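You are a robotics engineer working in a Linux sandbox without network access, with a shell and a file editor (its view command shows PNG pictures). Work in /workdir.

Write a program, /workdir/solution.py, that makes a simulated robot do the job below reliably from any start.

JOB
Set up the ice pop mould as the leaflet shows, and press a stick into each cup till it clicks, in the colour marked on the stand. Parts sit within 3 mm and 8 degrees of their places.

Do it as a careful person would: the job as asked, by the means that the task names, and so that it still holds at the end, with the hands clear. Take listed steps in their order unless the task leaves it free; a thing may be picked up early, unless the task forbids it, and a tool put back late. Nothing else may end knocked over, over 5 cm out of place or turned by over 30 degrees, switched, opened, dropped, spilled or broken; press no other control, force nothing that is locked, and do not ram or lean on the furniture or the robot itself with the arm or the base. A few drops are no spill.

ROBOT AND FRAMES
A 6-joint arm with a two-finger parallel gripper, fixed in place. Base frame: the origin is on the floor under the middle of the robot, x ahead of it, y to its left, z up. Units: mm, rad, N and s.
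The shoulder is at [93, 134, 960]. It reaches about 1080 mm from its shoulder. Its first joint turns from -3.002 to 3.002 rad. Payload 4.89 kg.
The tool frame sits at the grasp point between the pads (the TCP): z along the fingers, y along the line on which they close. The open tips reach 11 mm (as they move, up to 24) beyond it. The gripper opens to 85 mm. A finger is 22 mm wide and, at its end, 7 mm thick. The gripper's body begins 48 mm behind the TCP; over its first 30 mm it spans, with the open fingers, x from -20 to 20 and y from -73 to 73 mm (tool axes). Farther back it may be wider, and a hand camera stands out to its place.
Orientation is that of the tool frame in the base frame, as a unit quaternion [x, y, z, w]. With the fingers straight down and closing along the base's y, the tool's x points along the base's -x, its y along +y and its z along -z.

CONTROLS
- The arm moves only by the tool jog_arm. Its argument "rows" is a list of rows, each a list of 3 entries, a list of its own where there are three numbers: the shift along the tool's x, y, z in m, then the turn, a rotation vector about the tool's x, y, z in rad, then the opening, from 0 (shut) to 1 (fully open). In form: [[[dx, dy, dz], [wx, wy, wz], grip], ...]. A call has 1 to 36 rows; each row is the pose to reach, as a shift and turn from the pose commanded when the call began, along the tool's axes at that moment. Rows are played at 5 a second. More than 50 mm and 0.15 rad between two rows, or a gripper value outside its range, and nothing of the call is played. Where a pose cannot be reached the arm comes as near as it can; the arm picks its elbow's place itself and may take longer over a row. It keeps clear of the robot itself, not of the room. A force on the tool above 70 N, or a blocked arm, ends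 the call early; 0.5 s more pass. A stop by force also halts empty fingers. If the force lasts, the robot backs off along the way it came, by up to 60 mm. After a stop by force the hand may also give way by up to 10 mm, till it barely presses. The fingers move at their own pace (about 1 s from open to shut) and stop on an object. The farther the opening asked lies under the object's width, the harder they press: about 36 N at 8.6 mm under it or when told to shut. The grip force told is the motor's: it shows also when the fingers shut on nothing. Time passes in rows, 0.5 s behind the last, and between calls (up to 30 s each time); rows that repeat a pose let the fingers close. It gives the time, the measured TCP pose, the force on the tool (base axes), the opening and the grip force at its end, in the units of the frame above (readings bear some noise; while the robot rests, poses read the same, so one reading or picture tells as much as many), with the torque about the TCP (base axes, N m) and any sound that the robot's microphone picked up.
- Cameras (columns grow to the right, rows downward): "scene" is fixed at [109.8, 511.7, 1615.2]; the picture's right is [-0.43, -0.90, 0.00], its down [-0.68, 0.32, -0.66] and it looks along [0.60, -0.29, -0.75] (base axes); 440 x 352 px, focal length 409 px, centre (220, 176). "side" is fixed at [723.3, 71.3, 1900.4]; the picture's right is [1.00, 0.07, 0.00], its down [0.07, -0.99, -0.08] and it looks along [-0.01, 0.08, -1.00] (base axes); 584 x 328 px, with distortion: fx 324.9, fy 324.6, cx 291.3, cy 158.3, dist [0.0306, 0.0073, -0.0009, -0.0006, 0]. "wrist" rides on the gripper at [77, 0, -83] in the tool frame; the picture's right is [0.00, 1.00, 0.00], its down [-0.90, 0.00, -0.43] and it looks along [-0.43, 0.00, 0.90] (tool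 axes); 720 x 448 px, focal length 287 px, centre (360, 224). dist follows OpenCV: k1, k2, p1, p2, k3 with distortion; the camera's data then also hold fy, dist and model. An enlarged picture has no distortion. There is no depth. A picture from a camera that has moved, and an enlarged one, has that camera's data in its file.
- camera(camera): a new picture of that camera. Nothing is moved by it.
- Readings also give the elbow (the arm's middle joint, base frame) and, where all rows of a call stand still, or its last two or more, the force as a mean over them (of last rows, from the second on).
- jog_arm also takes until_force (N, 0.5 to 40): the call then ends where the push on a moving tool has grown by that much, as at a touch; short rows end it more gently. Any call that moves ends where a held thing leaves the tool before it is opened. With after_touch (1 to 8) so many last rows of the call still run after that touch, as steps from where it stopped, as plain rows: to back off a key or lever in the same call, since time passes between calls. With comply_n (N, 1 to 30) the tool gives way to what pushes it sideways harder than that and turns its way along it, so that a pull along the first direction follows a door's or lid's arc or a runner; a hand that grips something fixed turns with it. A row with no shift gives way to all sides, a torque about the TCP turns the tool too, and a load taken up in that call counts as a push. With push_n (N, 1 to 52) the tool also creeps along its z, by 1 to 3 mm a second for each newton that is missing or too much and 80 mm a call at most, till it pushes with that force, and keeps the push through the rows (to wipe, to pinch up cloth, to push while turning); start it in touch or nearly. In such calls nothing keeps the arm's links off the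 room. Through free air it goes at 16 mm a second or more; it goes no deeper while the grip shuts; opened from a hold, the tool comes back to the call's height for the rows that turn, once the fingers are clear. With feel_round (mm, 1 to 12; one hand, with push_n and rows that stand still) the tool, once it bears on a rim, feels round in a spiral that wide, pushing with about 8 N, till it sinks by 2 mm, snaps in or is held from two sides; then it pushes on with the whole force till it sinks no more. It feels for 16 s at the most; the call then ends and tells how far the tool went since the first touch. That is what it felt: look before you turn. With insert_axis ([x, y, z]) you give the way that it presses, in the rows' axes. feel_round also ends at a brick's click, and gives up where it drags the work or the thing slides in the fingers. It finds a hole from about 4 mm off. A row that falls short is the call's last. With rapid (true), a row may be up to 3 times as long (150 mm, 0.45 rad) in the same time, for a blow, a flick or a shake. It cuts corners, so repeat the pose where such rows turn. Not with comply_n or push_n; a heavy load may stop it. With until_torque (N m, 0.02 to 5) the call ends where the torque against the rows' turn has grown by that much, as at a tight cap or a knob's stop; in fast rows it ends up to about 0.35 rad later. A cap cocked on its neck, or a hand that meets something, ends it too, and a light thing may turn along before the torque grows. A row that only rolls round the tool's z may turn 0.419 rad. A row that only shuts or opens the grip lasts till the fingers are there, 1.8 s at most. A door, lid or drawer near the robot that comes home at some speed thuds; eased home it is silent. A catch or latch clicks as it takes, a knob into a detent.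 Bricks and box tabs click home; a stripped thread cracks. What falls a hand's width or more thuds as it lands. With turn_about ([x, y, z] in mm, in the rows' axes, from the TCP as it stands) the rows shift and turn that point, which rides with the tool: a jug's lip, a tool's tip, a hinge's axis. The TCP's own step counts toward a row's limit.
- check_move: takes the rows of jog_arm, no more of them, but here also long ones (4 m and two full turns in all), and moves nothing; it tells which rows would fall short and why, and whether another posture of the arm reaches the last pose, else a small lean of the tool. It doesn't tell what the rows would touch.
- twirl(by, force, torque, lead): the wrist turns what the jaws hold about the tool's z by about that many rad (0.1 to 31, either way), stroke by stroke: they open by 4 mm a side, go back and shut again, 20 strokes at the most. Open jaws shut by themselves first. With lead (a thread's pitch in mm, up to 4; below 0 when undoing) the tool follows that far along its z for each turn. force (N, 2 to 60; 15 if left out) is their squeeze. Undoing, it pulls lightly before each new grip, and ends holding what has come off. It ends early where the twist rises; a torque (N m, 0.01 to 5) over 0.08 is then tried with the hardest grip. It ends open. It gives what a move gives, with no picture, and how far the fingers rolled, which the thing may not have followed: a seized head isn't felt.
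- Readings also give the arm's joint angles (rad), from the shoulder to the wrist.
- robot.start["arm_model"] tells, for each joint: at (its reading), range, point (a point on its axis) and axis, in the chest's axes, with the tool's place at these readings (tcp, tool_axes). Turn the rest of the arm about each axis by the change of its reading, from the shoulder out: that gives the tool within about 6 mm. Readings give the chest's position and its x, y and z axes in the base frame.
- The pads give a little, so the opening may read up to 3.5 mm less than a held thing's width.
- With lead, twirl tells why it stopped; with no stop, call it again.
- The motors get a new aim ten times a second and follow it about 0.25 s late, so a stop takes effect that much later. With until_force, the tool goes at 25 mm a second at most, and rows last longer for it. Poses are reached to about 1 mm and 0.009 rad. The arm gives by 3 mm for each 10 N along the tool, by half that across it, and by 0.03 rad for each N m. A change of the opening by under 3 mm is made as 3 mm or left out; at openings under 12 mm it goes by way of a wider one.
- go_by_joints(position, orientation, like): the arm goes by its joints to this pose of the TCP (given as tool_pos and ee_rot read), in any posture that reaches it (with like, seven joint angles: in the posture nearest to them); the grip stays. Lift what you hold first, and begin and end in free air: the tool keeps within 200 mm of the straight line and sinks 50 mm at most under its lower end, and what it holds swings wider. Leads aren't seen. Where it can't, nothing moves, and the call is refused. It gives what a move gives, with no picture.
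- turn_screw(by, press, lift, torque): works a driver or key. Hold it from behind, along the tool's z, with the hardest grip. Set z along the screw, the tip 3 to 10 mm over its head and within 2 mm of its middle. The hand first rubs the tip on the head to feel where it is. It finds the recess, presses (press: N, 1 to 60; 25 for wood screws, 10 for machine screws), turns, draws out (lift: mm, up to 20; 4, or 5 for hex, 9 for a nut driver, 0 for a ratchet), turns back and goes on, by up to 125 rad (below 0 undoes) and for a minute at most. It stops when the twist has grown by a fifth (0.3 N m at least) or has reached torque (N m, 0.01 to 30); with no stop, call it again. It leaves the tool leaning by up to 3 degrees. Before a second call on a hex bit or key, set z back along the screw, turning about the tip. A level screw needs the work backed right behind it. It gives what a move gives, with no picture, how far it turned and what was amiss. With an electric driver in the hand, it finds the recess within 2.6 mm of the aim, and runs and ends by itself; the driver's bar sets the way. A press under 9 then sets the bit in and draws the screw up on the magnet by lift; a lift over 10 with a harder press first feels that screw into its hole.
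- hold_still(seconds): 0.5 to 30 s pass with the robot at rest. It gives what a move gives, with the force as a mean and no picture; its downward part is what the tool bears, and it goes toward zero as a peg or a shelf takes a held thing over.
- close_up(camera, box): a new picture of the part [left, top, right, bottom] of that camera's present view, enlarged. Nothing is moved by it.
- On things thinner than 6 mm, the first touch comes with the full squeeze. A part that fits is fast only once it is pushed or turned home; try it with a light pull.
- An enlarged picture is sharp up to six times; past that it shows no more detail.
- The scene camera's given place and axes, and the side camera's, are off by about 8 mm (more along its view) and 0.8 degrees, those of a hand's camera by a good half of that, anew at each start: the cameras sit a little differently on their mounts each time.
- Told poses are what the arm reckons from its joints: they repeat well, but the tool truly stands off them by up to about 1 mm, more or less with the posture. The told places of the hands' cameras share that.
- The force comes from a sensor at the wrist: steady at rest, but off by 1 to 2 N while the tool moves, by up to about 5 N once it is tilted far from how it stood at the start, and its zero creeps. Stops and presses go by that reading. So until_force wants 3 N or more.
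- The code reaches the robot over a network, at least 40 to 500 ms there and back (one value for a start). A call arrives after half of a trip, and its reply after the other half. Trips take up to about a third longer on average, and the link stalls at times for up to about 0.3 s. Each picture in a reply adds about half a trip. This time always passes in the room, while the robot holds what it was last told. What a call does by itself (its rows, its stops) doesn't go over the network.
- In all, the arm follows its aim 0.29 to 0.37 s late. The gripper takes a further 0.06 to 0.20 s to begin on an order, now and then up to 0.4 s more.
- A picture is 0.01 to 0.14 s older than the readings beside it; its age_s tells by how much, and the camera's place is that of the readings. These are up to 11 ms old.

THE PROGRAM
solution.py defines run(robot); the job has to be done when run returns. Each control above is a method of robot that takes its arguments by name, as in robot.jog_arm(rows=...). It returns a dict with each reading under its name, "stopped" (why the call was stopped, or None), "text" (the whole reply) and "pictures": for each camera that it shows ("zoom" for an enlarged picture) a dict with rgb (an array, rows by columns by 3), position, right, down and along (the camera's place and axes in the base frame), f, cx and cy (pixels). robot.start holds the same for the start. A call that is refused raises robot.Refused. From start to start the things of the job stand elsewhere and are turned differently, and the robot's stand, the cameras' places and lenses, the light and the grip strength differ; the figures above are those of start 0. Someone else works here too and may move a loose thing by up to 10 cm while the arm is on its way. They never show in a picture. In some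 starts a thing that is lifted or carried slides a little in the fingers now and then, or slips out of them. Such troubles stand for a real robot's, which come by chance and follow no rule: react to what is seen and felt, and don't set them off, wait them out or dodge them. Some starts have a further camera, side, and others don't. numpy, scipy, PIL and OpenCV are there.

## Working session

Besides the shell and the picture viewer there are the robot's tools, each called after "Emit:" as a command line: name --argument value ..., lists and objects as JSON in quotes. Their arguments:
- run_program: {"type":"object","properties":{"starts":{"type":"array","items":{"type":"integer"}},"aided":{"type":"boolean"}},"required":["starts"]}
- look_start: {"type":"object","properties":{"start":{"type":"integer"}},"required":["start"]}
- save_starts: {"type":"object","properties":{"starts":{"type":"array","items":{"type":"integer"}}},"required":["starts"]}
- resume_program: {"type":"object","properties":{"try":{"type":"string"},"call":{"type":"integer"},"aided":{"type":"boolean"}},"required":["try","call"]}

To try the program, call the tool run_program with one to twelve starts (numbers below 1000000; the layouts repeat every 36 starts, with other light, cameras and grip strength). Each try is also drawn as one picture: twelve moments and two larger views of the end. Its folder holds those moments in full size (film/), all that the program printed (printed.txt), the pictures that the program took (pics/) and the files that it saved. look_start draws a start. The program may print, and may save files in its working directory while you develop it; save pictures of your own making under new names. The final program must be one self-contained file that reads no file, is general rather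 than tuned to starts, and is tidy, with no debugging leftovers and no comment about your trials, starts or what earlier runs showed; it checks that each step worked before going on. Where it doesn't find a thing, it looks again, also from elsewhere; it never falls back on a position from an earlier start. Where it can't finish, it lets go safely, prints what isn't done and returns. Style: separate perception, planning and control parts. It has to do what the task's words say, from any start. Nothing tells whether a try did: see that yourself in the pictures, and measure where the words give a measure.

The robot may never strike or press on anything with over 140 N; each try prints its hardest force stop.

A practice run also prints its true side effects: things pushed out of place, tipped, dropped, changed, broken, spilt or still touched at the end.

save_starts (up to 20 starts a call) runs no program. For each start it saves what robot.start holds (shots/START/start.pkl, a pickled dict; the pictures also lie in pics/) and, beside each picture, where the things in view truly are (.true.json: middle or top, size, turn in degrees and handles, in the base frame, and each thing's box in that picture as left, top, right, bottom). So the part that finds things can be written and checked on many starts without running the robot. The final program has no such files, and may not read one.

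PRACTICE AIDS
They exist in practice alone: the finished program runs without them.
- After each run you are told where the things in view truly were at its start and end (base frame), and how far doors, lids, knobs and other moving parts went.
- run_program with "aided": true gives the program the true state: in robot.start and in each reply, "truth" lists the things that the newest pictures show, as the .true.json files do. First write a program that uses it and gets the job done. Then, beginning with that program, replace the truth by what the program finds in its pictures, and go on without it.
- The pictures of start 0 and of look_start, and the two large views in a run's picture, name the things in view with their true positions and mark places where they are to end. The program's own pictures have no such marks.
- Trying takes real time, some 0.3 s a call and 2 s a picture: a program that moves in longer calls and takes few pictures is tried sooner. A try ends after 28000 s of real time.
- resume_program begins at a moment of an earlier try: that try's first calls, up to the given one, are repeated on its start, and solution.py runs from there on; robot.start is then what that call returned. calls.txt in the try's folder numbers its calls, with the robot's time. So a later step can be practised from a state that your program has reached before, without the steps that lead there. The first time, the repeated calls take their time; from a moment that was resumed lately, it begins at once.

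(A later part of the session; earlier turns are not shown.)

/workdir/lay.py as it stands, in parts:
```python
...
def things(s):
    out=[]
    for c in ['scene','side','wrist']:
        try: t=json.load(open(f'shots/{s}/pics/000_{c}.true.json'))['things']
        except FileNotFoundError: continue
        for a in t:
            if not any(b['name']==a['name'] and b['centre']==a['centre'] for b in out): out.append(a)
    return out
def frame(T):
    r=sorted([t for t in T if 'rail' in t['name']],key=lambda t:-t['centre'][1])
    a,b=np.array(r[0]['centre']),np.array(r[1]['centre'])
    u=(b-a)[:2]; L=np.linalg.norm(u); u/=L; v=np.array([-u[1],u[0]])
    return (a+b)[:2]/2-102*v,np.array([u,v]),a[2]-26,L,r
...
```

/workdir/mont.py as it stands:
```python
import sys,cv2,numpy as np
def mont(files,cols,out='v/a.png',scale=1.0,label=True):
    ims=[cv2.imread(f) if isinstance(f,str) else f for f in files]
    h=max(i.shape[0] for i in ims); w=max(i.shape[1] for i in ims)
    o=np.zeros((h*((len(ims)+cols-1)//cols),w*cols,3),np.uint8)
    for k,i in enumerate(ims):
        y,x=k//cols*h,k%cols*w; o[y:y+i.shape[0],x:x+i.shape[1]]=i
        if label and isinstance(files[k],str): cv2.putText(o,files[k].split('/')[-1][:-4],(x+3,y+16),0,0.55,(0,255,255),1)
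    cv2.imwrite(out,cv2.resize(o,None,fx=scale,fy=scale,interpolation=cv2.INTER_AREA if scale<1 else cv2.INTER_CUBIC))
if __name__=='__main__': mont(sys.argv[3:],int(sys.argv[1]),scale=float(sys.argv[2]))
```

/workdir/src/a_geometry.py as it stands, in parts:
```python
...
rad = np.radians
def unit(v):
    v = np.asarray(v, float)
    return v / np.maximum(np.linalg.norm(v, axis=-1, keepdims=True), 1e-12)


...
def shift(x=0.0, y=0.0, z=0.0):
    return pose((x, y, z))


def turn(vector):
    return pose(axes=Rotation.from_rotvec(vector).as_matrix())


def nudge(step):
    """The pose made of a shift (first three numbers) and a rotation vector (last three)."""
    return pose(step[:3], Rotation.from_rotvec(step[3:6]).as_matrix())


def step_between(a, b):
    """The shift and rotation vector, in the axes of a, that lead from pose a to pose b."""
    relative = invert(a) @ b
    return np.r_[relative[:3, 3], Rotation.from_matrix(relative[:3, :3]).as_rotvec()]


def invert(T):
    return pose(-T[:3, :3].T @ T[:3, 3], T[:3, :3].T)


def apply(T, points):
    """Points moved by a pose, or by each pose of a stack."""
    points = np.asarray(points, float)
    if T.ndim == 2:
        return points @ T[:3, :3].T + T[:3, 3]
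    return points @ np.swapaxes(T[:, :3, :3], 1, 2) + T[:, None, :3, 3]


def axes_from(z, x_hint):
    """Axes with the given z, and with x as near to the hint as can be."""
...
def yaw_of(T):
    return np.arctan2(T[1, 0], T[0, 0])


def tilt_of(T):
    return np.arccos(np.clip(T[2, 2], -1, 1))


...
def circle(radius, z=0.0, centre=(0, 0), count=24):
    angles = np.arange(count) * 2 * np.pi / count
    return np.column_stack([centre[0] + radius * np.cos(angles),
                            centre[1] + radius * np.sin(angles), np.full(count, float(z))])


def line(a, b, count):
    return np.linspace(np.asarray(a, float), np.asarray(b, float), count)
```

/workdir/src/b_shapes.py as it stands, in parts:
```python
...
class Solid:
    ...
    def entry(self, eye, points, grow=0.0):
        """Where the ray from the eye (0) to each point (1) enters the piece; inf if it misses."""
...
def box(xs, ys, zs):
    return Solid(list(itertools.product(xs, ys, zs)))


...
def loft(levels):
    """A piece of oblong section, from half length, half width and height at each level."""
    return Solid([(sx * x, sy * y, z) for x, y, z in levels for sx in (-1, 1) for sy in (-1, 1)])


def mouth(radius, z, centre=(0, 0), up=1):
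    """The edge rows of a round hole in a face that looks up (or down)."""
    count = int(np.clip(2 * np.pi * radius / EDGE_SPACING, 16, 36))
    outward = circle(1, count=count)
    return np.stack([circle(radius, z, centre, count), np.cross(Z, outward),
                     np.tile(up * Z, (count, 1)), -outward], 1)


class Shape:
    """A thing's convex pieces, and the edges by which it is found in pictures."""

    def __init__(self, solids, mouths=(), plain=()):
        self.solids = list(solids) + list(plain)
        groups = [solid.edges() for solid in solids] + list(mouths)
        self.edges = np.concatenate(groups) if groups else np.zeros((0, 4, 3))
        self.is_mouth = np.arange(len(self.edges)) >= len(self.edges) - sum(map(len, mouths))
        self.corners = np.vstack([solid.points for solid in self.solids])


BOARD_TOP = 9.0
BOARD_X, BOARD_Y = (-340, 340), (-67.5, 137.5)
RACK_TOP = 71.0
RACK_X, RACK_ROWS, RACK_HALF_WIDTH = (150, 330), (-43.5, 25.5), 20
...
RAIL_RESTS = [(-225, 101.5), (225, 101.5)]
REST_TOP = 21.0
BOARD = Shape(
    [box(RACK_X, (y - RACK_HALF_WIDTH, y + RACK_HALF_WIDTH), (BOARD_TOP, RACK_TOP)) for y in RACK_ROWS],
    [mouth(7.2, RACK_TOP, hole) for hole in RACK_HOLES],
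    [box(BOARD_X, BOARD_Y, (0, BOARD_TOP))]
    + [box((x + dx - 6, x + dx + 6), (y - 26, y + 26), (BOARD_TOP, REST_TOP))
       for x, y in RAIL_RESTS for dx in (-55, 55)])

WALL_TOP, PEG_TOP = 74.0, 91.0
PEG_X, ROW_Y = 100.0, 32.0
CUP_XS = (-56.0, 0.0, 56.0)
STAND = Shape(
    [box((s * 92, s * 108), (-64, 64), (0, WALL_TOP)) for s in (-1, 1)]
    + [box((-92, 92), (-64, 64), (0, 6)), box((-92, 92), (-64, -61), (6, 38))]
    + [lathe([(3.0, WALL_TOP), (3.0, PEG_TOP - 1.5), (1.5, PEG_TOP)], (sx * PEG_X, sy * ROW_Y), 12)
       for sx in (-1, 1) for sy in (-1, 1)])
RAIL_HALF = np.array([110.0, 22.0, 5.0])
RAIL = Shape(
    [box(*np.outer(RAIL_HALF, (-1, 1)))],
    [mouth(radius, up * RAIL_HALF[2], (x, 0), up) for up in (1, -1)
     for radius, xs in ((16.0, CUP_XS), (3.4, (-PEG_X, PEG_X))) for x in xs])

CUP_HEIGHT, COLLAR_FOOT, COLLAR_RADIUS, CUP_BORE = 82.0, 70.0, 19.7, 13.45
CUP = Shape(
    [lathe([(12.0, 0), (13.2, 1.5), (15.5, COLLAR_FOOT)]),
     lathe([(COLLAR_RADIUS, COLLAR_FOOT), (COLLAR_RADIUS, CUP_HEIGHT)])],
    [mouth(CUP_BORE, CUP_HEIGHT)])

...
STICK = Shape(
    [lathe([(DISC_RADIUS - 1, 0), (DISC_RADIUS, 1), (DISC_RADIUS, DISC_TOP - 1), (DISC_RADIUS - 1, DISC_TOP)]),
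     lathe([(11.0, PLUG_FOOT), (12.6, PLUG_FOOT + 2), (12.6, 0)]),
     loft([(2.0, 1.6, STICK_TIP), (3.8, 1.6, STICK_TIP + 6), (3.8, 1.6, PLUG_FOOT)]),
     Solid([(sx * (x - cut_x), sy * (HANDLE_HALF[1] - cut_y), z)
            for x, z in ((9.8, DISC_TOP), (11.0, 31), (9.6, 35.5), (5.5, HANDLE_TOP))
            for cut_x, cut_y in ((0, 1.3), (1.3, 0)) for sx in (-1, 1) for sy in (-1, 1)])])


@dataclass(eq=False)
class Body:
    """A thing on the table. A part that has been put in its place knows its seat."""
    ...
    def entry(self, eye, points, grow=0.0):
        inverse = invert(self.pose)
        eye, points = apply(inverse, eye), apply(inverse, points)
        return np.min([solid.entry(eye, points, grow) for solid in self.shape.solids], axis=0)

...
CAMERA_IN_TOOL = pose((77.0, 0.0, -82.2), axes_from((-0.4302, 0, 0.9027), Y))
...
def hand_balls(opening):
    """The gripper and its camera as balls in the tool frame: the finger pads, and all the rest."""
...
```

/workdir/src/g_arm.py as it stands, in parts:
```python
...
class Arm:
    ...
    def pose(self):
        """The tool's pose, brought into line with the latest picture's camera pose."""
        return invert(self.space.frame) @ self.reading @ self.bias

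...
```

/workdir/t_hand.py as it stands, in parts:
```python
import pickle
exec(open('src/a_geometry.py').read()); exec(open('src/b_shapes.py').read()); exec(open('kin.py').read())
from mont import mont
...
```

View /workdir/v/a.png

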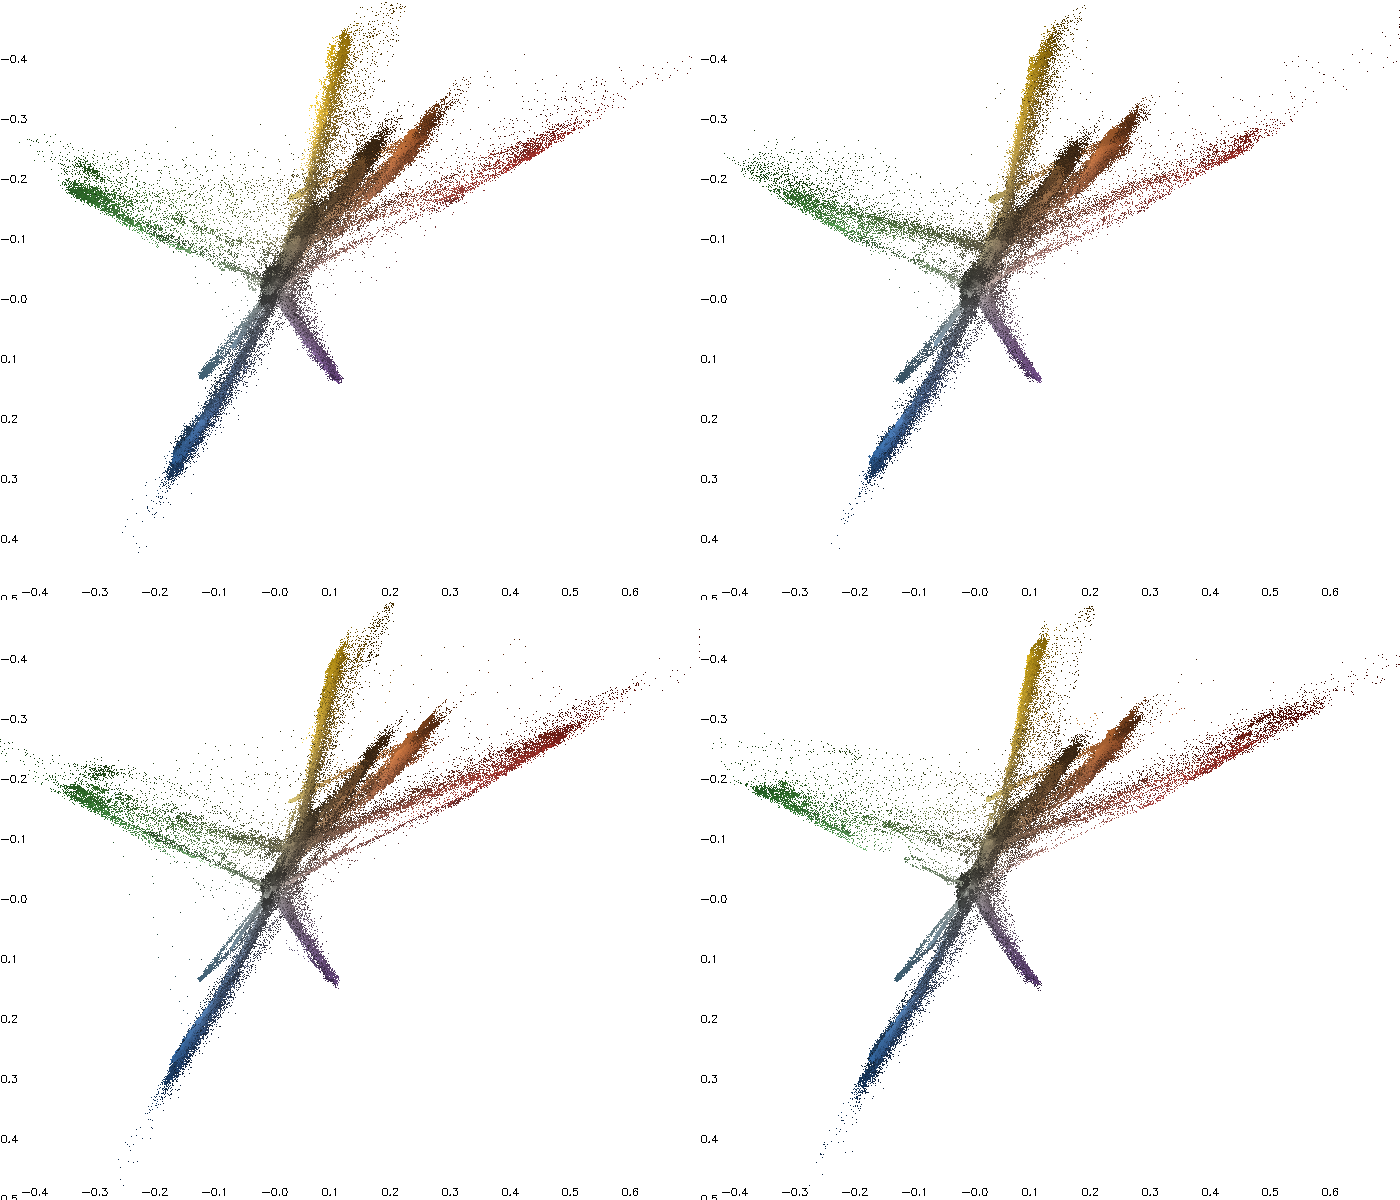

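```bash
cd /workdir && cat > src/c_fit.py <<'E'
# ======================================================================================
# Perception: pictures, and the fitting of shapes to them
# ======================================================================================

TABLE_COLOUR = np.array([125.0, 112.0, 88.0])   # colours are scaled so that the table reads this
STICK_TINTS = ("red", "yellow", "green")
CELL = 3                                        # pixels to one cell of a depth picture


def ramp(value, low, high):
    return np.clip((value - low) / (high - low), 0, 1)


def tint_maps(rgb):
    """For each colour of the job, how well each pixel agrees with it, from 0 to 1."""
    r, g, b = np.moveaxis(cv2.GaussianBlur(rgb, (0, 0), 0.6), -1, 0)
    total = r + g + b + 1
    u, v = (r - g) / total, (b - (r + g) / 2) / total
    lit = ramp(total, 35, 60)
    red = ramp(u + 1.1 * v, -0.02, 0.04) * ramp(u, 0.08, 0.13) * ramp(-v - 0.3 * u, 0, 0.03)
    brown = ramp(-v - 0.9 * u, -0.02, 0.01) * ramp(-v - 1.8 * u, 0.09, 0.06)
    maps = dict(
        red=red,
        yellow=ramp(-v - 1.8 * u, 0.055, 0.11) * ramp(u, 0, 0.04),
        green=ramp(-u, 0.02, 0.07) * ramp(-v, 0.02, 0.05),
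        blue=ramp(v, 0.03, 0.1) * ramp(-u, 0.015, 0.05),
        white=ramp(v, -0.078, -0.058) * ramp(v, 0.07, 0.04) * ramp(abs(u), 0.05, 0.035) * ramp(total, 110, 170),
        wood=brown * ramp(u, 0.08, 0.11),
        table=brown * ramp(u, 0.12, 0.1) * ramp(u, 0.005, 0.02) * ramp(-v, 0.055, 0.07))
    return {name: (lit * value).astype(np.float32) for name, value in maps.items()}


def sample(image, pixels):
    """Bilinear look-up of an array of pixel positions."""
    flat = np.reshape(pixels, (-1, 2)).astype(np.float32) - 0.5
    padded = np.resize(flat, (len(flat) // 1024 + 1, 1024, 2))
    values = cv2.remap(image, padded, None, cv2.INTER_LINEAR, borderMode=cv2.BORDER_REPLICATE)
    return values.reshape((-1,) + image.shape[2:])[:len(flat)].reshape(pixels.shape[:-1] + image.shape[2:])


def told_camera(picture):
    axes = np.column_stack([picture["right"], picture["down"], picture["along"]])
    return pose(picture["position"], Rotation.from_matrix(axes).as_matrix())


class Lens:
    """What the pictures of one camera share: how it sits off its told place, and its colour cast."""

    def __init__(self):
        self.mount = np.eye(4)
        self.gain = np.ones(3)


class View:
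    """One picture. The gripper's opening is given for pictures that show the hand."""

    def __init__(self, picture, frame, lens, opening=None):
        self.rgb, self.lens, self.opening = picture["rgb"], lens, opening
        self.focal, self.centre = picture["f"], np.array([picture["cx"], picture["cy"]], float)
        self.size = np.array(self.rgb.shape[1::-1])
        self.told = invert(frame) @ told_camera(picture)
        self.slack = np.eye(4)
        self._tints = (None, None)

    @property
    def camera(self):
        return self.told @ self.lens.mount @ self.slack

    @property
    def tool(self):
        return self.told @ invert(CAMERA_IN_TOOL)

    @functools.cached_property
    def soft(self):
        return cv2.GaussianBlur(np.sqrt(self.rgb.astype(np.float32) + 8), (0, 0), 0.8)

    @property
    def tints(self):
        if self._tints[0] is not self.lens.gain:
            self._tints = self.lens.gain, tint_maps((self.rgb * self.lens.gain).astype(np.float32))
        return self._tints[1]

    def project(self, points):
        local = apply(invert(self.camera), points)
        depth = local[..., 2]
        return local[..., :2] * (self.focal / np.maximum(depth, 1))[..., None] + self.centre, depth

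    def rays(self, pixels):
        """Directions in the camera's axes, scaled to a depth of one."""
        return np.concatenate([(pixels - self.centre) / self.focal, np.ones(pixels.shape[:-1] + (1,))], -1)

    def depths(self, bodies, blank=()):
        """A coarse depth picture of the hand and the bodies. Blank bodies hide all on their rays."""
        columns, rows = self.size // CELL + 1
        result = np.full((rows, columns), 1e4, np.float32)
        rays = self.rays((np.moveaxis(np.mgrid[:rows, :columns][::-1], 0, -1) + 0.5) * CELL)
        for body in list(bodies) + list(blank):
            camera = invert(body.pose) @ self.camera
            for solid in body.shape.solids:
                cells = self.project(apply(body.pose, solid.points))[0] / CELL
                left, top = np.clip(cells.min(0), 0, (columns, rows)).astype(int)
                right, bottom = np.clip(cells.max(0) + 1, 0, (columns, rows)).astype(int)
                part = result[top:bottom, left:right]
                if part.size:
                    points = apply(camera, rays[top:bottom, left:right].reshape(-1, 3))
                    depth = solid.entry(camera[:3, 3], points).reshape(part.shape)
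                    np.minimum(part, np.where(np.isfinite(depth) & (body in blank), 0, depth), out=part)
        if self.opening is not None:
            hand = np.full_like(result, 1e4)
            balls = np.vstack(hand_balls(float(round(self.opening))))
            pixels, depth = self.project(apply(self.tool, balls[:, :3]))
            for i in np.argsort(-depth)[:np.sum(depth > 2 * balls[:, 3])]:
                if depth[i] > 2 * balls[i, 3]:
                    size = 1.15 * balls[i, 3] * self.focal / depth[i] / CELL + 0.5
                    cv2.circle(hand, (pixels[i] / CELL).astype(int), int(size), float(depth[i] - balls[i, 3]), -1)
            result = np.minimum(result, hand)
        return cv2.erode(result, np.ones((3, 3), np.uint8))

    def sight(self, points, depths, border=0):
        """The pixels of points, and whether each is in plain view."""
        pixels, depth = self.project(points)
        inside = np.clip(pixels, border, self.size - 1 - border)
        cells = (inside / CELL).astype(int)
        seen = (inside == pixels).all(-1) & (depth > 20) & (depth < depths[cells[..., 1], cells[..., 0]] + 4)
        return inside, seen


class Evidence:
    """What several views say about where a colour is, apart from what known bodies account for."""

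    def __init__(self, views, tint, bodies):
        alike = [body for body in bodies if body.tint == tint or (body.kind == "label" and tint in STICK_TINTS)]
        others = [body for body in bodies if body not in alike]
        self.tint = tint
        self.views = [(view, view.depths(others, alike)) for view in views]

    def at(self, points):
        """For each point, the sum of the agreement and the number of views that see it."""
        agreement, count = np.zeros((2,) + points.shape[:-1], np.float32)
        for view, depths in self.views:
            pixels, seen = view.sight(points, depths)
            pixels = pixels.astype(int)
            agreement += seen * view.tints[self.tint][pixels[..., 1], pixels[..., 0]]
            count += seen
        return agreement, count

    def score(self, poses, probes):
        agreement, count = self.at(apply(poses, probes))
        return (agreement - 0.55 * count).mean(1)


def scatter(poses, spread, random):
    """The poses, each shifted and turned at random in its own axes."""
    steps = random.normal(size=(len(poses), 6)) * spread
    moves = np.tile(np.eye(4), (len(poses), 1, 1))
    moves[:, :3, :3], moves[:, :3, 3] = Rotation.from_rotvec(steps[:, 3:]).as_matrix(), steps[:, :3]
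    return poses @ moves


def search(score, poses, spread, rounds=12, kept=24, tried=400):
    """The best-scoring pose, found by breeding from the best of the given ones."""
    random = np.random.default_rng(0)
    for scale in np.geomspace(1, 0.1, rounds):
        best = poses[np.argsort(-score(poses))[:kept]]
        poses = np.concatenate([best, scatter(best[np.arange(tried) % len(best)], scale * np.array(spread), random)])
    return poses[np.argmax(score(poses))]


@dataclass
class EdgeMatch:
    """Edge points of a body (in its frame and in the camera's) and the picture's edges beside them."""
    points: np.ndarray
    in_camera: np.ndarray
    slopes: np.ndarray      # how the offset in pixels changes as the point moves, in the camera's axes
    offsets: np.ndarray     # pixels from the point to the picture's edge
    weights: np.ndarray
    found: np.ndarray       # whether a fitting edge lies right at the point


def match_edges(view, body, depths, reach):
    """Looks across each visible edge of the body, as far as reach, for an edge in the picture."""
    to_camera = invert(view.camera) @ body.pose
    eye, edges = invert(to_camera)[:3, 3], body.shape.edges
    facing = np.einsum("ij,ikj->ik", eye - edges[:, 0], edges[:, 2:]) > 0
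    outline = facing[:, 0] != facing[:, 1]
    crease = facing.all(1) & (np.sum(edges[:, 2] * edges[:, 3], 1) < 0.5)
    keep = np.flatnonzero(np.where(body.shape.is_mouth, facing[:, 0], outline | crease))
    keep = keep[view.sight(apply(body.pose, edges[keep, 0]), depths, border=6)[1]]
    keep = keep[body.at(np.eye(4)).entry(eye, edges[keep, 0], grow=-0.3) > 0.995]
    if not len(keep):
        return None
    edges, outline = edges[keep], outline[keep]
    points = apply(to_camera, edges[:, 0])
    pixels, scale = view.project(apply(body.pose, edges[:, 0]))[0], view.focal / points[:, 2]
    outward = np.cross(edges[:, 1], edges[:, 0] - eye)
    outward *= np.sign(np.sum(outward * (edges[:, 2] + edges[:, 3]), 1))[:, None]
    normals = unit((outward @ to_camera[:3, :3].T)[:, :2])

    span = int(max(2, reach * np.median(scale)))
    steps = np.arange(-span - 3, span + 4.0)
    across = pixels[:, None] + steps[:, None] * normals[:, None]
    tangents = (normals[:, ::-1] * (1, -1))[:, None]
    profile = sum(sample(view.soft, across + along * tangents) for along in (-1.5, 0, 1.5)) / 3
    strength = np.linalg.norm(profile[:, 2:] - profile[:, :-2], axis=2)
    before, middle, after = strength[:, 1:-3], strength[:, 2:-2], strength[:, 3:-1]
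    tint = sample(view.tints[body.tint], across)
    inner = np.maximum(tint[:, :-6], tint[:, 1:-5])
    outer = np.minimum(tint[:, 5:-1], tint[:, 6:])
    fitting = np.where(outline[:, None], 0.2 + 0.4 * inner + 0.6 * np.maximum(inner - outer, 0),
                       0.3 + 0.5 * np.maximum(inner, outer))
    steps = steps[3:-3]
    merit = ((middle >= before) & (middle >= after) & (middle > 0.3)) * np.sqrt(middle) * fitting
    best = np.arange(len(keep)), np.argmax(merit * np.exp(-0.5 * (steps / (0.8 * span)) ** 2), 1)
    bend = np.minimum(before[best] - 2 * middle[best] + after[best], -1e-6)
    offsets = steps[best[1]] + np.clip(0.5 * (before[best] - after[best]) / bend, -0.5, 0.5)
    weights = np.minimum(merit[best], 1) / (1 + (offsets / (0.3 * span)) ** 2) / (1 + (0.15 * scale) ** 2)
    slopes = np.column_stack([normals, -np.sum(normals * points[:, :2], 1) / points[:, 2]]) * scale[:, None]
    found = (merit[best] > 0.35) * np.exp(-0.5 * (offsets / (0.7 + 0.4 * scale)) ** 2)
    return EdgeMatch(edges[:, 0], points, slopes, offsets, weights, found)


MOUNT_DOUBT = np.array([5, 5, 6, 0.008, 0.008, 0.008])
VIEW_DOUBT = np.array([0.15, 0.15, 0.15, 0.0005, 0.0005, 0.0005])
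FREE = np.array([8, 8, 8, 0.3, 0.3, 0.3])
FLAT = np.array([8, 8, 0.1, 0.0005, 0.0005, 0.1])
EDGE_NOISE = 1.5


def fit(views, doubts, others=(), reaches=(4, 3, 2, 1.5, 1, 1), calibrate=False):
    """Moves bodies till their edges lie on those in the views.

    doubts maps each body to how far it may be off its present pose (shift and turn, own axes).
    With calibrate, the camera's mount is found as well. Returns, for each body, the share of its
    visible edge points that lie on an edge, and their number.
    """
    bodies = list(doubts)
    unknowns = [(body, "pose", body.pose.copy(), doubts[body]) for body in bodies]
    if calibrate:
        unknowns += [(views[0].lens, "mount", np.eye(4), MOUNT_DOUBT)]
        unknowns += [(view, "slack", np.eye(4), VIEW_DOUBT) for view in views]
    slots = np.arange(6 * len(unknowns)).reshape(-1, 6)
    depths = {(view, body): view.depths([other for other in [*others, *bodies] if other is not body])
              for view in views for body in bodies}
    for reach in reaches:
        stiffness = np.concatenate([np.asarray(doubt, float) ** -2 for *_, doubt in unknowns])
        normal = np.diag(stiffness)
        pull = -stiffness * np.concatenate([step_between(prior, getattr(owner, name))
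                                            for owner, name, prior, _ in unknowns])
        found = {body: [] for body in bodies}
        for (v, view), (b, body) in itertools.product(enumerate(views), enumerate(bodies)):
            match = match_edges(view, body, depths[view, body], reach)
            if match is None:
                continue
            slopes = match.slopes @ view.camera[:3, :3].T @ body.pose[:3, :3]
            jacobian, used = np.hstack([slopes, np.cross(match.points, slopes)]), slots[b]
            if calibrate:
                of_camera = -np.hstack([match.slopes, np.cross(match.in_camera, match.slopes)])
                jacobian = np.hstack([jacobian, of_camera, of_camera])
                used = slots[[b, len(bodies), len(bodies) + 1 + v]].ravel()
            weighted = jacobian.T * match.weights / EDGE_NOISE ** 2
            normal[np.ix_(used, used)] += weighted @ jacobian
            pull[used] += weighted @ match.offsets
            found[body].extend(match.found)
        for (owner, name, *_), step in zip(unknowns, np.linalg.solve(normal, pull).reshape(-1, 6)):
            setattr(owner, name, getattr(owner, name) @ nudge(step))
    return {body: (float(np.mean(values)) if values else 0.0, len(values)) for body, values in found.items()}


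E
cat > tl.py <<'E'
# offline test helpers
import pickle,glob,sys,time,os
for _f in sorted(glob.glob('/workdir/src/*.py')): exec(compile(open(_f).read(),_f,'exec'))
np.set_printoptions(precision=2,suppress=True,linewidth=200)
from mont import mont
import lay
DEG=np.array([1,1,1,57.3,57.3,57.3])
def draw(view,bodies,scale=2,crop=None,others=()):
    im=cv2.resize(view.rgb[...,::-1],None,fx=scale,fy=scale,interpolation=cv2.INTER_CUBIC)
    for b in bodies:
        if not len(b.shape.edges) or b.tint is None: continue
        m=match_edges(view,b,view.depths([o for o in list(bodies)+list(others) if o is not b]),1)
        if m is None: continue
        for a,f in zip(view.project(apply(b.pose,m.points))[0],m.found):
            cv2.circle(im,tuple(((a*scale-0.5)*8).astype(int)),8,(255,255,0) if f>0.5 else (255,0,255),-1,cv2.LINE_AA,3)
    if crop is not None:
        c=(view.project(crop[0])[0]*scale).astype(int); h=int(crop[1]*scale)
        im=cv2.copyMakeBorder(im,h,h,h,h,cv2.BORDER_CONSTANT); c=np.clip(c,0,view.size*scale); im=im[c[1]:c[1]+2*h,c[0]:c[0]+2*h]
    return im
def show(b): return '%s %s %s yaw %.0f tilt %.1f head %.0f'%(b.kind,b.tint,b.pose[:3,3].round(1),np.degrees(yaw_of(b.pose)),np.degrees(tilt_of(b.pose)),np.degrees(np.arctan2(b.pose[1,2],b.pose[0,2])))
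SURVEYS={int(r.split('start')[1]):r for r in sorted(glob.glob('/workdir/runs/00[89]_*'))}
E
python3 - <<'E'
exec(open('/workdir/tl.py').read())
ims=[]
for s in (1,19,30):
    L=pickle.load(open(SURVEYS[s]+'/log.pkl','rb')); lens=Lens()
    V=[View(e['pic'],L['B'],lens,85) for e in L['log']]
    g=np.array([(x,y,0) for x in range(-400,420,10) for y in list(range(-150,-90,10))+list(range(170,260,10))],float)
    cs=[]
    for v in V:
        p,seen=v.sight(g,v.depths([])); cs.append(sample(v.rgb,p[seen]))
    lens.gain=TABLE_COLOUR/np.median(np.vstack(cs),0)
    for v in (V[1],V[4 if s==1 else 0]):
        t=v.tints; col=dict(red=(0,0,255),yellow=(0,255,255),green=(0,255,0),blue=(255,0,0),white=(255,255,255),wood=(0,70,140),table=(70,70,70))
        im=sum(t[k][...,None]*np.array(c) for k,c in col.items()).clip(0,255).astype('u1')
        d=cv2.resize(v.depths([]),None,fx=3,fy=3,interpolation=0)[:448,:720]; im[d<1e3]=v.rgb[d<1e3][:,::-1]//2+np.array([80,0,80],'u1'); ims.append(im)
mont(ims,2)
E
```

```text
(no output)
```

View /workdir/v/a.png

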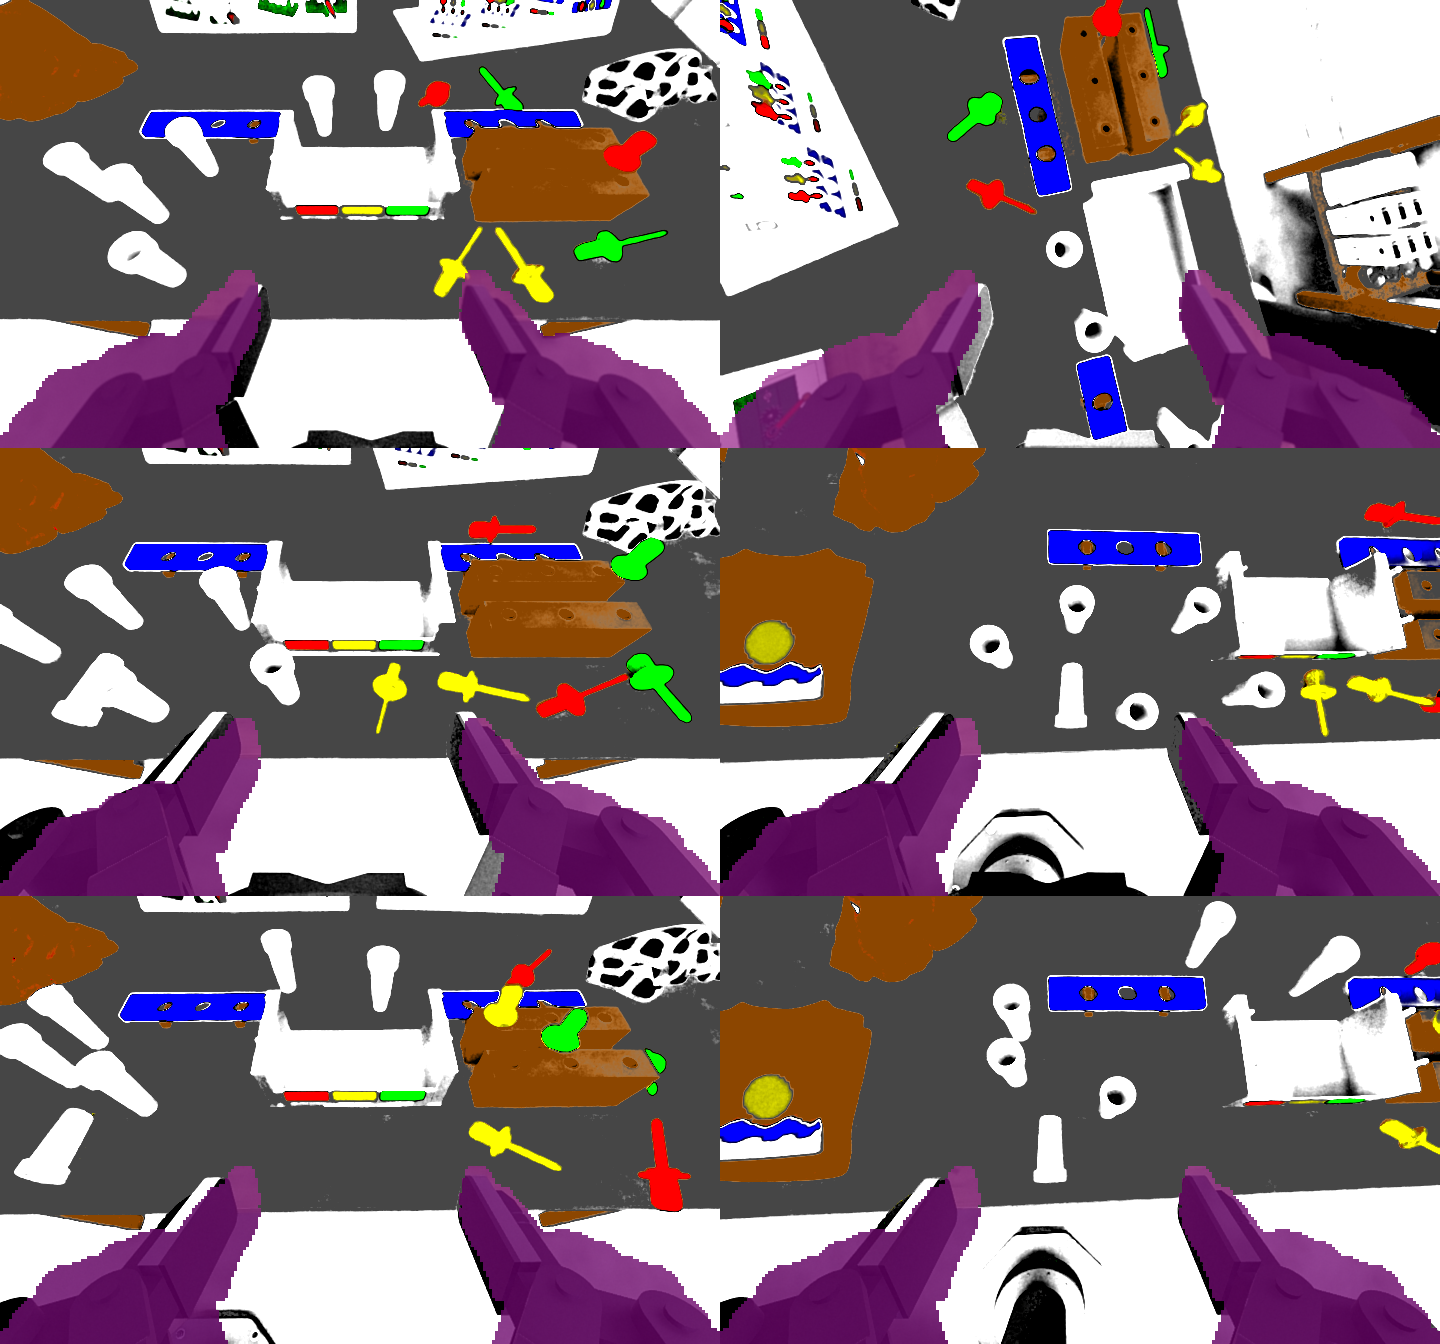

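```bash
cd /workdir && python3 - <<'E'
import re
s=open('src/c_fit.py').read()
s=s.replace("""            for i in np.argsort(-depth)[:np.sum(depth > 2 * balls[:, 3])]:
""","""            hand[rays[..., 1] > PALM_SLOPE] = 0
            for i in np.argsort(-depth):
""")
s=s.replace("""CELL = 3                                        # pixels to one cell of a depth picture
""","""CELL = 3                                        # pixels to one cell of a depth picture
PALM_SLOPE = 0.69                               # the hand camera's rays below this meet the palm
""")
open('src/c_fit.py','w').write(s)
s=open('src/b_shapes.py').read()
s=s.replace('''    """A thing's convex pieces, and the edges by which it is found in pictures."""

    def __init__(self, solids, mouths=(), plain=()):
        self.solids = list(solids) + list(plain)
''','''    """A thing's convex pieces, and the edges and coloured probe points by which it is found."""

    def __init__(self, solids=(), mouths=(), plain=(), probes=()):
        self.solids = list(solids) + list(plain)
        self.probes = np.vstack(probes) if len(probes) else None
''')
s=s.replace('''       for x, y in RAIL_RESTS for dx in (-55, 55)])''','''       for x, y in RAIL_RESTS for dx in (-55, 55)],
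    [line((155, y + dy, RACK_TOP), (325, y + dy, RACK_TOP), 5) for y in RACK_ROWS for dy in (-15, 15)])''')
s=s.replace('''       for sx in (-1, 1) for sy in (-1, 1)])

RAIL_HALF''','''       for sx in (-1, 1) for sy in (-1, 1)],
    probes=[line((x, -60, z), (x, 60, z), 6) for x, z in ((-104, WALL_TOP), (-50, 6), (50, 6), (104, WALL_TOP))])
LABEL = Shape(plain=[box((-86, 86), (-66, -62), (19, 39))])
LABEL_HEIGHT = 29.0

RAIL_HALF''')
s=s.replace('''(3.4, (-PEG_X, PEG_X))) for x in xs])''','''(3.4, (-PEG_X, PEG_X))) for x in xs],
    probes=[line((-107, y, 3), (107, y, 3), 9) for y in (-19, 19)] + [line((-84, 0, 3), (84, 0, 3), 4)])''')
s=s.replace('''    [mouth(CUP_BORE, CUP_HEIGHT)])''','''    [mouth(CUP_BORE, CUP_HEIGHT)],
    probes=[circle(r, z, count=n) for r, z, n in ((11, 3, 6), (12, 25, 5), (13, 50, 5), (18, 72, 8), (18, 80, 8))])''')
s=s.replace('''for sx in (-1, 1) for sy in (-1, 1)])])

''','''for sx in (-1, 1) for sy in (-1, 1)])],
    probes=[line((0, 0, -57), (0, 0, -10), 10), circle(17.5, 2, count=12), circle(9, -3, count=4)]
    + [line((x, y, 10), (x, y, 33), 4) for x in (-8.5, 8.5) for y in (-4, 4)])

''')
open('src/b_shapes.py','w').write(s)
E
cat > src/d_find.py <<'E'
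# ======================================================================================
# Perception: finding the things
# ======================================================================================

SHAPES = dict(stand=STAND, rail=RAIL, cup=CUP, stick=STICK)
RAIL_STARTS = [shift(x, y, REST_TOP + RAIL_HALF[2]) for x, y in RAIL_RESTS]
STAND_START = shift(z=BOARD_TOP)
VOXEL = 6.0
AREA = (-640, 640), (-230, 560)     # the part of the table that is searched, in x and y


def grid(*ranges, step):
    return np.stack(np.meshgrid(*[np.arange(low, high, step) for low, high in ranges], indexing="ij"), -1)


def board_scorer(views):
    """Scores poses of the board by its rack, and by the rails and the stand on it."""
    blue, wood, white = (Evidence(views, tint, ()) for tint in ("blue", "wood", "white"))
    rails = np.vstack([apply(start, RAIL.probes) for start in RAIL_STARTS])
    beside = np.vstack([apply(start, RAIL.probes[:18:2] * (1.15, 1.7, 1)) for start in RAIL_STARTS])
    stand = apply(STAND_START, STAND.probes[::2])
    return lambda poses: (blue.score(poses, rails) - 0.5 * blue.score(poses, beside)
                          + 0.5 * wood.score(poses, BOARD.probes) + 0.2 * white.score(poses, stand))


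def locate_board(view):
    """The board's rough pose from one wide picture, or None. Each blue patch is tried as a rail."""
    _, _, sizes, centres = cv2.connectedComponentsWithStats((view.tints["blue"] > 0.5).astype(np.uint8))
    patches = [i for i in 1 + np.argsort(-sizes[1:, cv2.CC_STAT_AREA])[:10] if sizes[i, cv2.CC_STAT_AREA] > 25]
    turns = np.array([turn(yaw * Z) for yaw in rad(np.arange(0, 360, 5))])
    turns = np.concatenate([turns @ invert(start) @ shift(x) for start in RAIL_STARTS for x in (-50, 0, 50)])
    seeds = []
    for ray, height in itertools.product(view.rays(centres[patches]), np.arange(550, 1000, 30)):
        ray, eye = view.camera[:3, :3] @ ray, view.camera[:3, 3]
        if ray[2] < -0.2 and height < eye[2] - 150:
            seeds.append(pose(eye + ray * (height - eye[2]) / ray[2]) @ turns)
    if not seeds:
        return None
    score = board_scorer([view])
    best = search(score, np.concatenate(seeds), (20, 20, 25, 0, 0, 0.06), rounds=16, kept=60, tried=900)
    return best if score(best[None])[0] > 0.4 else None


def table_colour(views):
    """The colour of the bare table round the board."""
    places = grid((-400, 400), (-150, 250), (0, 1), step=12.0).reshape(-1, 3)
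    places = places[(places[:, 1] < BOARD_Y[0] - 25) | (places[:, 1] > BOARD_Y[1] + 35)]
    sights = [(view, *view.sight(places, view.depths(()))) for view in views]
    return np.median(np.vstack([sample(view.rgb, pixels[seen]) for view, pixels, seen in sights]), axis=0)


def calibrate(views):
    """Fits the board, the stand, the rails and the camera's mount. Returns the bodies that fit."""
    board_pose = search(board_scorer(views), np.eye(4)[None], (15, 15, 10, 0, 0, 0.04))
    board = Body("board", BOARD, board_pose, "wood")
    bodies = [board, Body("stand", STAND, board_pose @ STAND_START, "white")]
    bodies += [Body("rail", RAIL, board_pose @ start, "blue") for start in RAIL_STARTS]
    level = (8, 8, 8, 0.001, 0.001, 0.05)
    fit(views, dict.fromkeys(bodies, level), reaches=(9, 7, 5, 4), calibrate=True)
    quality = fit(views, dict.fromkeys(bodies, level), reaches=(4, 3, 2, 2), calibrate=True)
    return [body for body in bodies if quality[body][0] > 0.4]


def label_of(stand):
    return Body("label", LABEL, stand.pose)


def read_label(views, stand, bodies):
    """The colour marked on the stand for each column of cups, or None where it is not clear."""
    patch = grid((-15, 16), (-64, -63), (LABEL_HEIGHT - 3, LABEL_HEIGHT + 4), step=3.0).reshape(-1, 3)
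    places = apply(stand.pose, patch + np.outer(CUP_XS, X)[:, None])
    facing = [view for view in views if unit(apply(invert(stand.pose), view.camera[:3, 3]) + 64 * Y)[1] < -0.3]
    shares = []
    for tint in STICK_TINTS:
        agreement, count = Evidence(facing, tint, [body for body in bodies if body is not stand]).at(places)
        shares.append(agreement.sum(1) / np.maximum(count.sum(1), 8))
    return [STICK_TINTS[np.argmax(column)] if column.max() > 0.5 else None for column in np.array(shares).T]


def table_top(views):
    """A test for whether points lie over the table, from where its colour is seen."""
    places = grid(*AREA, (0, 1), step=10.0).reshape(-1, 3)
    agreement, count = Evidence(views, "table", ()).at(places)
    planes = ConvexHull(places[(agreement > 1.5) & (agreement > 0.9 * count), :2]).equations
    return lambda points: (points[..., :2] @ planes[:, :2].T + planes[:, 2]).max(-1) < -8


def seed_poses(kind, place, random, count=1500):
    """Poses in which a thing of this kind might have the given place near its middle."""
    turns = Rotation.random(count, random_state=random).as_matrix()
    level = np.arange(count) < (count if kind in ("rail", "stand") else count // 5)
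    turns[level] = Rotation.from_rotvec(np.outer(random.uniform(0, 2 * np.pi, level.sum()), Z)).as_matrix()
    centre, spread = dict(stand=((0, 0, 20), (40, 30, 5)), rail=((0, 0, 0), (50, 8, 3)),
                          cup=((0, 0, 50), (4, 4, 16)), stick=((0, 0, 10), (3, 3, 9)))[kind]
    poses = np.tile(np.eye(4), (count, 1, 1))
    poses[:, :3, :3] = turns
    poses[:, :3, 3] = place - np.einsum("nij,nj->ni", turns, random.normal(centre, spread, (count, 3)))
    return poses


def best_pose(evidence, kind, seeds):
    """The pose, near the seeds, at which the views best show the thing; it may not cut the table."""
    probes = SHAPES[kind].probes
    tilt = 0 if kind in ("rail", "stand") else 0.2

    def score(poses):
        sunk = np.maximum(-apply(poses, probes)[..., 2].min(1), 0)
        return evidence.score(poses, probes) - 0.03 * sunk

    return search(score, seeds, (4, 4, 5, tilt, tilt, 0.4 if kind == "stick" else 0.1))


def refine(views, body, others, doubt=FREE, reaches=(4, 3, 2, 1.5, 1, 1)):
    """Fits one body's edges, a stick from several turns about its axis. Returns the fit's quality."""
    rolls = rad([0, 45, 90, 135]) if body.kind == "stick" and doubt[5] >= FREE[5] else [0]
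    trials = [body.at(body.pose @ turn(roll * Z)) for roll in rolls]
    results = [fit(views, {trial: doubt}, others, reaches)[trial] for trial in trials]
    best = max(range(len(trials)), key=lambda i: results[i][0])
    body.pose = trials[best].pose
    return results[best]


def shown_share(evidence, body):
    """How much of what can be seen of the body has its colour, and how much can be seen."""
    agreement, count = evidence.at(apply(body.pose, body.shape.probes))
    return agreement.sum() / max(count.sum(), 1), count.mean()


def find_parts(views, kind, tint, wanted, known, over_table):
    """Finds up to so many further things of one kind and colour, the plainest first."""
    places = grid(AREA[0], (AREA[1][0], 380), (2, 150), step=VOXEL)
    open_places = np.broadcast_to(over_table(places[:, :, :1]), places.shape[:-1]).copy()
    random, found = np.random.default_rng(1), []
    for _ in range(wanted + 8):
        if len(found) == wanted:
            break
        evidence = Evidence(views, tint, known + found)
        agreement, count = evidence.at(places[open_places])
        filled = np.zeros(open_places.shape, np.float32)
        filled[open_places] = ramp(agreement / np.maximum(count, 2), 0.55, 0.95) * ramp(count, -1, 4)
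        open_places &= filled > 0
        blobs = ndimage.gaussian_filter(filled, 1.0)
        if kind == "cup":
            blobs = ndimage.gaussian_filter(filled, 1.5) - 1.3 * ndimage.gaussian_filter(filled, 5.0)
        if blobs.max() < 0.15:
            break
        peak = places[np.unravel_index(np.argmax(blobs), blobs.shape)]
        body = Body(kind, SHAPES[kind], best_pose(evidence, kind, seed_poses(kind, peak, random)), tint)
        edges, _ = refine(views, body, known + found)
        share, sightings = shown_share(evidence, body)
        DEBUG(kind, tint, peak, blobs.max(), show(body), edges, share, sightings)
        if edges > 0.45 and share > 0.75 and sightings > 0.7:
            found.append(body)
        else:
            open_places &= np.linalg.norm(places - peak, axis=-1) > 35
    return found


E
cat >> tl.py <<'E'
VERB=False
def DEBUG(*a):
    if VERB: print('   ',*[round(float(x),2) if isinstance(x,(float,np.floating)) else x for x in a])
E
cat > t_loc.py <<'E'
exec(open('/workdir/tl.py').read())
for s in range(36):
    S=pickle.load(open(f'shots/{s}/start.pkl','rb')); o,R,z,_,_=lay.frame(lay.things(s)); B=pose([*o,z],axes_from(Z,[*R[0],0]))
    out=[]
    for c in ('scene','side'):
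        if c not in S['pictures']: continue
        t=time.time(); v=View(S['pictures'][c],np.eye(4),Lens()); P=locate_board(v)
        out.append((c,None if P is None else ((step_between(B,P)*DEG)[[0,1,2,5]].round(),round(float(board_scorer([v])(P[None])[0]),2)),round(time.time()-t,1)))
    print(s,*out)
E
python3 t_loc.py
```

```text
0 ('scene', (array([ 19.,   9., -25.,  -0.]), 0.64), 0.5) ('side', (array([ 7., -5.,  3., -0.]), 0.99), 0.7)
1 ('scene', (array([-14.,  36., -24.,  -0.]), 0.85), 0.4) ('side', (array([  1.,  17., -35.,  -0.]), 0.98), 0.5)
2 ('scene', (array([ -2., -13., -14.,  -0.]), 0.95), 0.6) ('side', (array([ 1., -3., -2., -0.]), 1.04), 0.6)
3 ('scene', (array([-21.,  12., -40.,   0.]), 1.02), 0.6) ('side', (array([11., -3., -6., -0.]), 1.03), 0.7)
4 ('scene', (array([-19., -11.,  -4.,  -0.]), 0.83), 0.6) ('side', (array([-1., 13., -2., -1.]), 0.99), 0.6)
5 ('scene', (array([ 28.,  12., -33.,  -2.]), 0.63), 0.4) ('side', (array([-1.,  8.,  2., -0.]), 0.88), 0.5)
6 ('scene', (array([3., 5., 8., 0.]), 0.91), 0.5) ('side', (array([ 8.,  4., -0.,  0.]), 1.02), 0.6)
7 ('scene', (array([ 1., 13., -3., -1.]), 0.94), 0.6) ('side', (array([ 10.,   4., -40.,  -0.]), 0.95), 0.5)
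8 ('scene', (array([  8., -25.,  15.,   0.]), 0.97), 0.6) ('side', (array([  6., -17., -22.,  -0.]), 0.87), 0.4)
9 ('scene', (array([-4.,  1., -1.,  0.]), 0.98), 0.5) ('side', (array([  6.,  12., -41.,   0.]), 0.62), 0.7)
10 ('scene', (array([-2.,  8., -7.,  0.]), 0.97), 0.7) ('side', (array([ -6.,  13., -22.,  -1.]), 1.03), 0.6)
11 ('scene', (array([-6., 12., -7., -0.]), 0.89), 0.6) ('side', (array([ 7.,  7.,  9., -0.]), 0.96), 0.6)
12 ('scene', (array([ -4.,  13., -33.,   0.]), 0.9), 0.6) ('side', (array([ -7.,  14., -11.,   0.]), 1.02), 0.6)
13 ('scene', (array([ -9., -17., -13.,   1.]), 0.99), 0.7) ('side', (array([ 2., -5.,  0., -0.]), 0.95), 0.5)
14 ('scene', (array([-11.,  25.,   4.,  -0.]), 0.94), 0.6) ('side', (array([10.,  8., -6., -0.]), 0.99), 0.5)
15 ('scene', (array([-43.,  13., -26.,  -1.]), 0.96), 0.7) ('side', (array([-11.,  15.,  -4.,  -0.]), 1.02), 0.6)
16 ('scene', (array([-2., 16., -3.,  0.]), 0.94), 0.4) ('side', (array([ 3.,  5., -5., -1.]), 0.97), 0.7)
17 ('scene', (array([ 4.,  3., -7.,  1.]), 0.88), 0.5) ('side', (array([ -5.,  21., -11.,   0.]), 1.02), 0.5)
18 ('scene', (array([-29.,  28., -26.,  -1.]), 0.91), 0.6) ('side', (array([  5.,   3., -15.,   0.]), 0.95), 0.7)
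19 ('scene', (array([ 15., -26.,   1.,   0.]), 0.83), 0.6) ('side', (array([ -4.,   2., -24.,  -1.]), 0.99), 0.5)
20 ('scene', (array([-5.,  4., -7., -0.]), 1.04), 0.7) ('side', (array([ -2.,  -0., -14.,  -0.]), 0.96), 0.6)
21 ('scene', (array([ 140.,   39., -116.,   -1.]), 0.58), 0.5) ('side', (array([ -3.,  -8., -14.,  -0.]), 0.99), 0.4)
22 ('scene', (array([ -6., -12., -14.,   1.]), 0.93), 0.7) ('side', (array([ 1.,  8., -5., -0.]), 1.01), 0.6)
23 ('scene', (array([-23.,  38.,  -1.,  -1.]), 0.91), 0.6) ('side', (array([  6.,   3., -12.,  -1.]), 1.0), 0.6)
24 ('scene', (array([-13.,  -1.,   1.,  -0.]), 0.96), 0.6) ('side', (array([ 12.,  -4., -26.,  -1.]), 0.92), 0.5)
25 ('scene', (array([  8.,  -4., -19.,  -0.]), 0.96), 0.5) ('side', (array([ -1.,  -6., -10.,  -1.]), 0.89), 0.6)
26 ('scene', (array([-17.,  -8.,   3.,  -0.]), 0.98), 0.7) ('side', (array([ -2.,  -4., -16.,  -0.]), 0.93), 0.5)
27 ('scene', (array([ 18.,   3., -80.,  -0.]), 0.77), 0.6) ('side', (array([ 22.,  25., -38.,  -0.]), 0.92), 0.7)
28 ('scene', (array([ -3.,  20., -15.,   1.]), 0.96), 0.5) ('side', (array([ 12.,  13., -42.,   0.]), 0.83), 0.6)
29 ('scene', (array([-7., 16., -1., -1.]), 1.0), 0.5) ('side', (array([ 10.,   9., -46.,  -0.]), 0.99), 0.6)
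30 ('scene', (array([  0.,  17., -13.,  -0.]), 0.97), 0.6) ('side', (array([  6.,  10., -15.,   0.]), 0.94), 0.6)
31 ('scene', (array([-1., -5., -2., -0.]), 0.88), 0.7) ('side', (array([  2.,  14., -47.,   1.]), 0.86), 0.5)
32 ('scene', (array([ -2.,   7., -31.,  -1.]), 1.02), 0.6) ('side', (array([  1.,   3., -21.,   0.]), 0.98), 0.6)
33 ('scene', (array([-21.,  21.,  -8.,   0.]), 0.89), 0.4) ('side', (array([ 4.,  8., -6.,  0.]), 0.99), 0.6)
34 ('scene', (array([  2.,  16., -19.,   1.]), 0.79), 0.6) ('side', (array([-11.,  15.,   4.,  -1.]), 0.93), 0.7)
35 ('scene', (array([ 14.,   6., -34.,  -0.]), 0.98), 0.6) ('side', (array([ -7.,  -6., -11.,   1.]), 1.02), 0.5)
```

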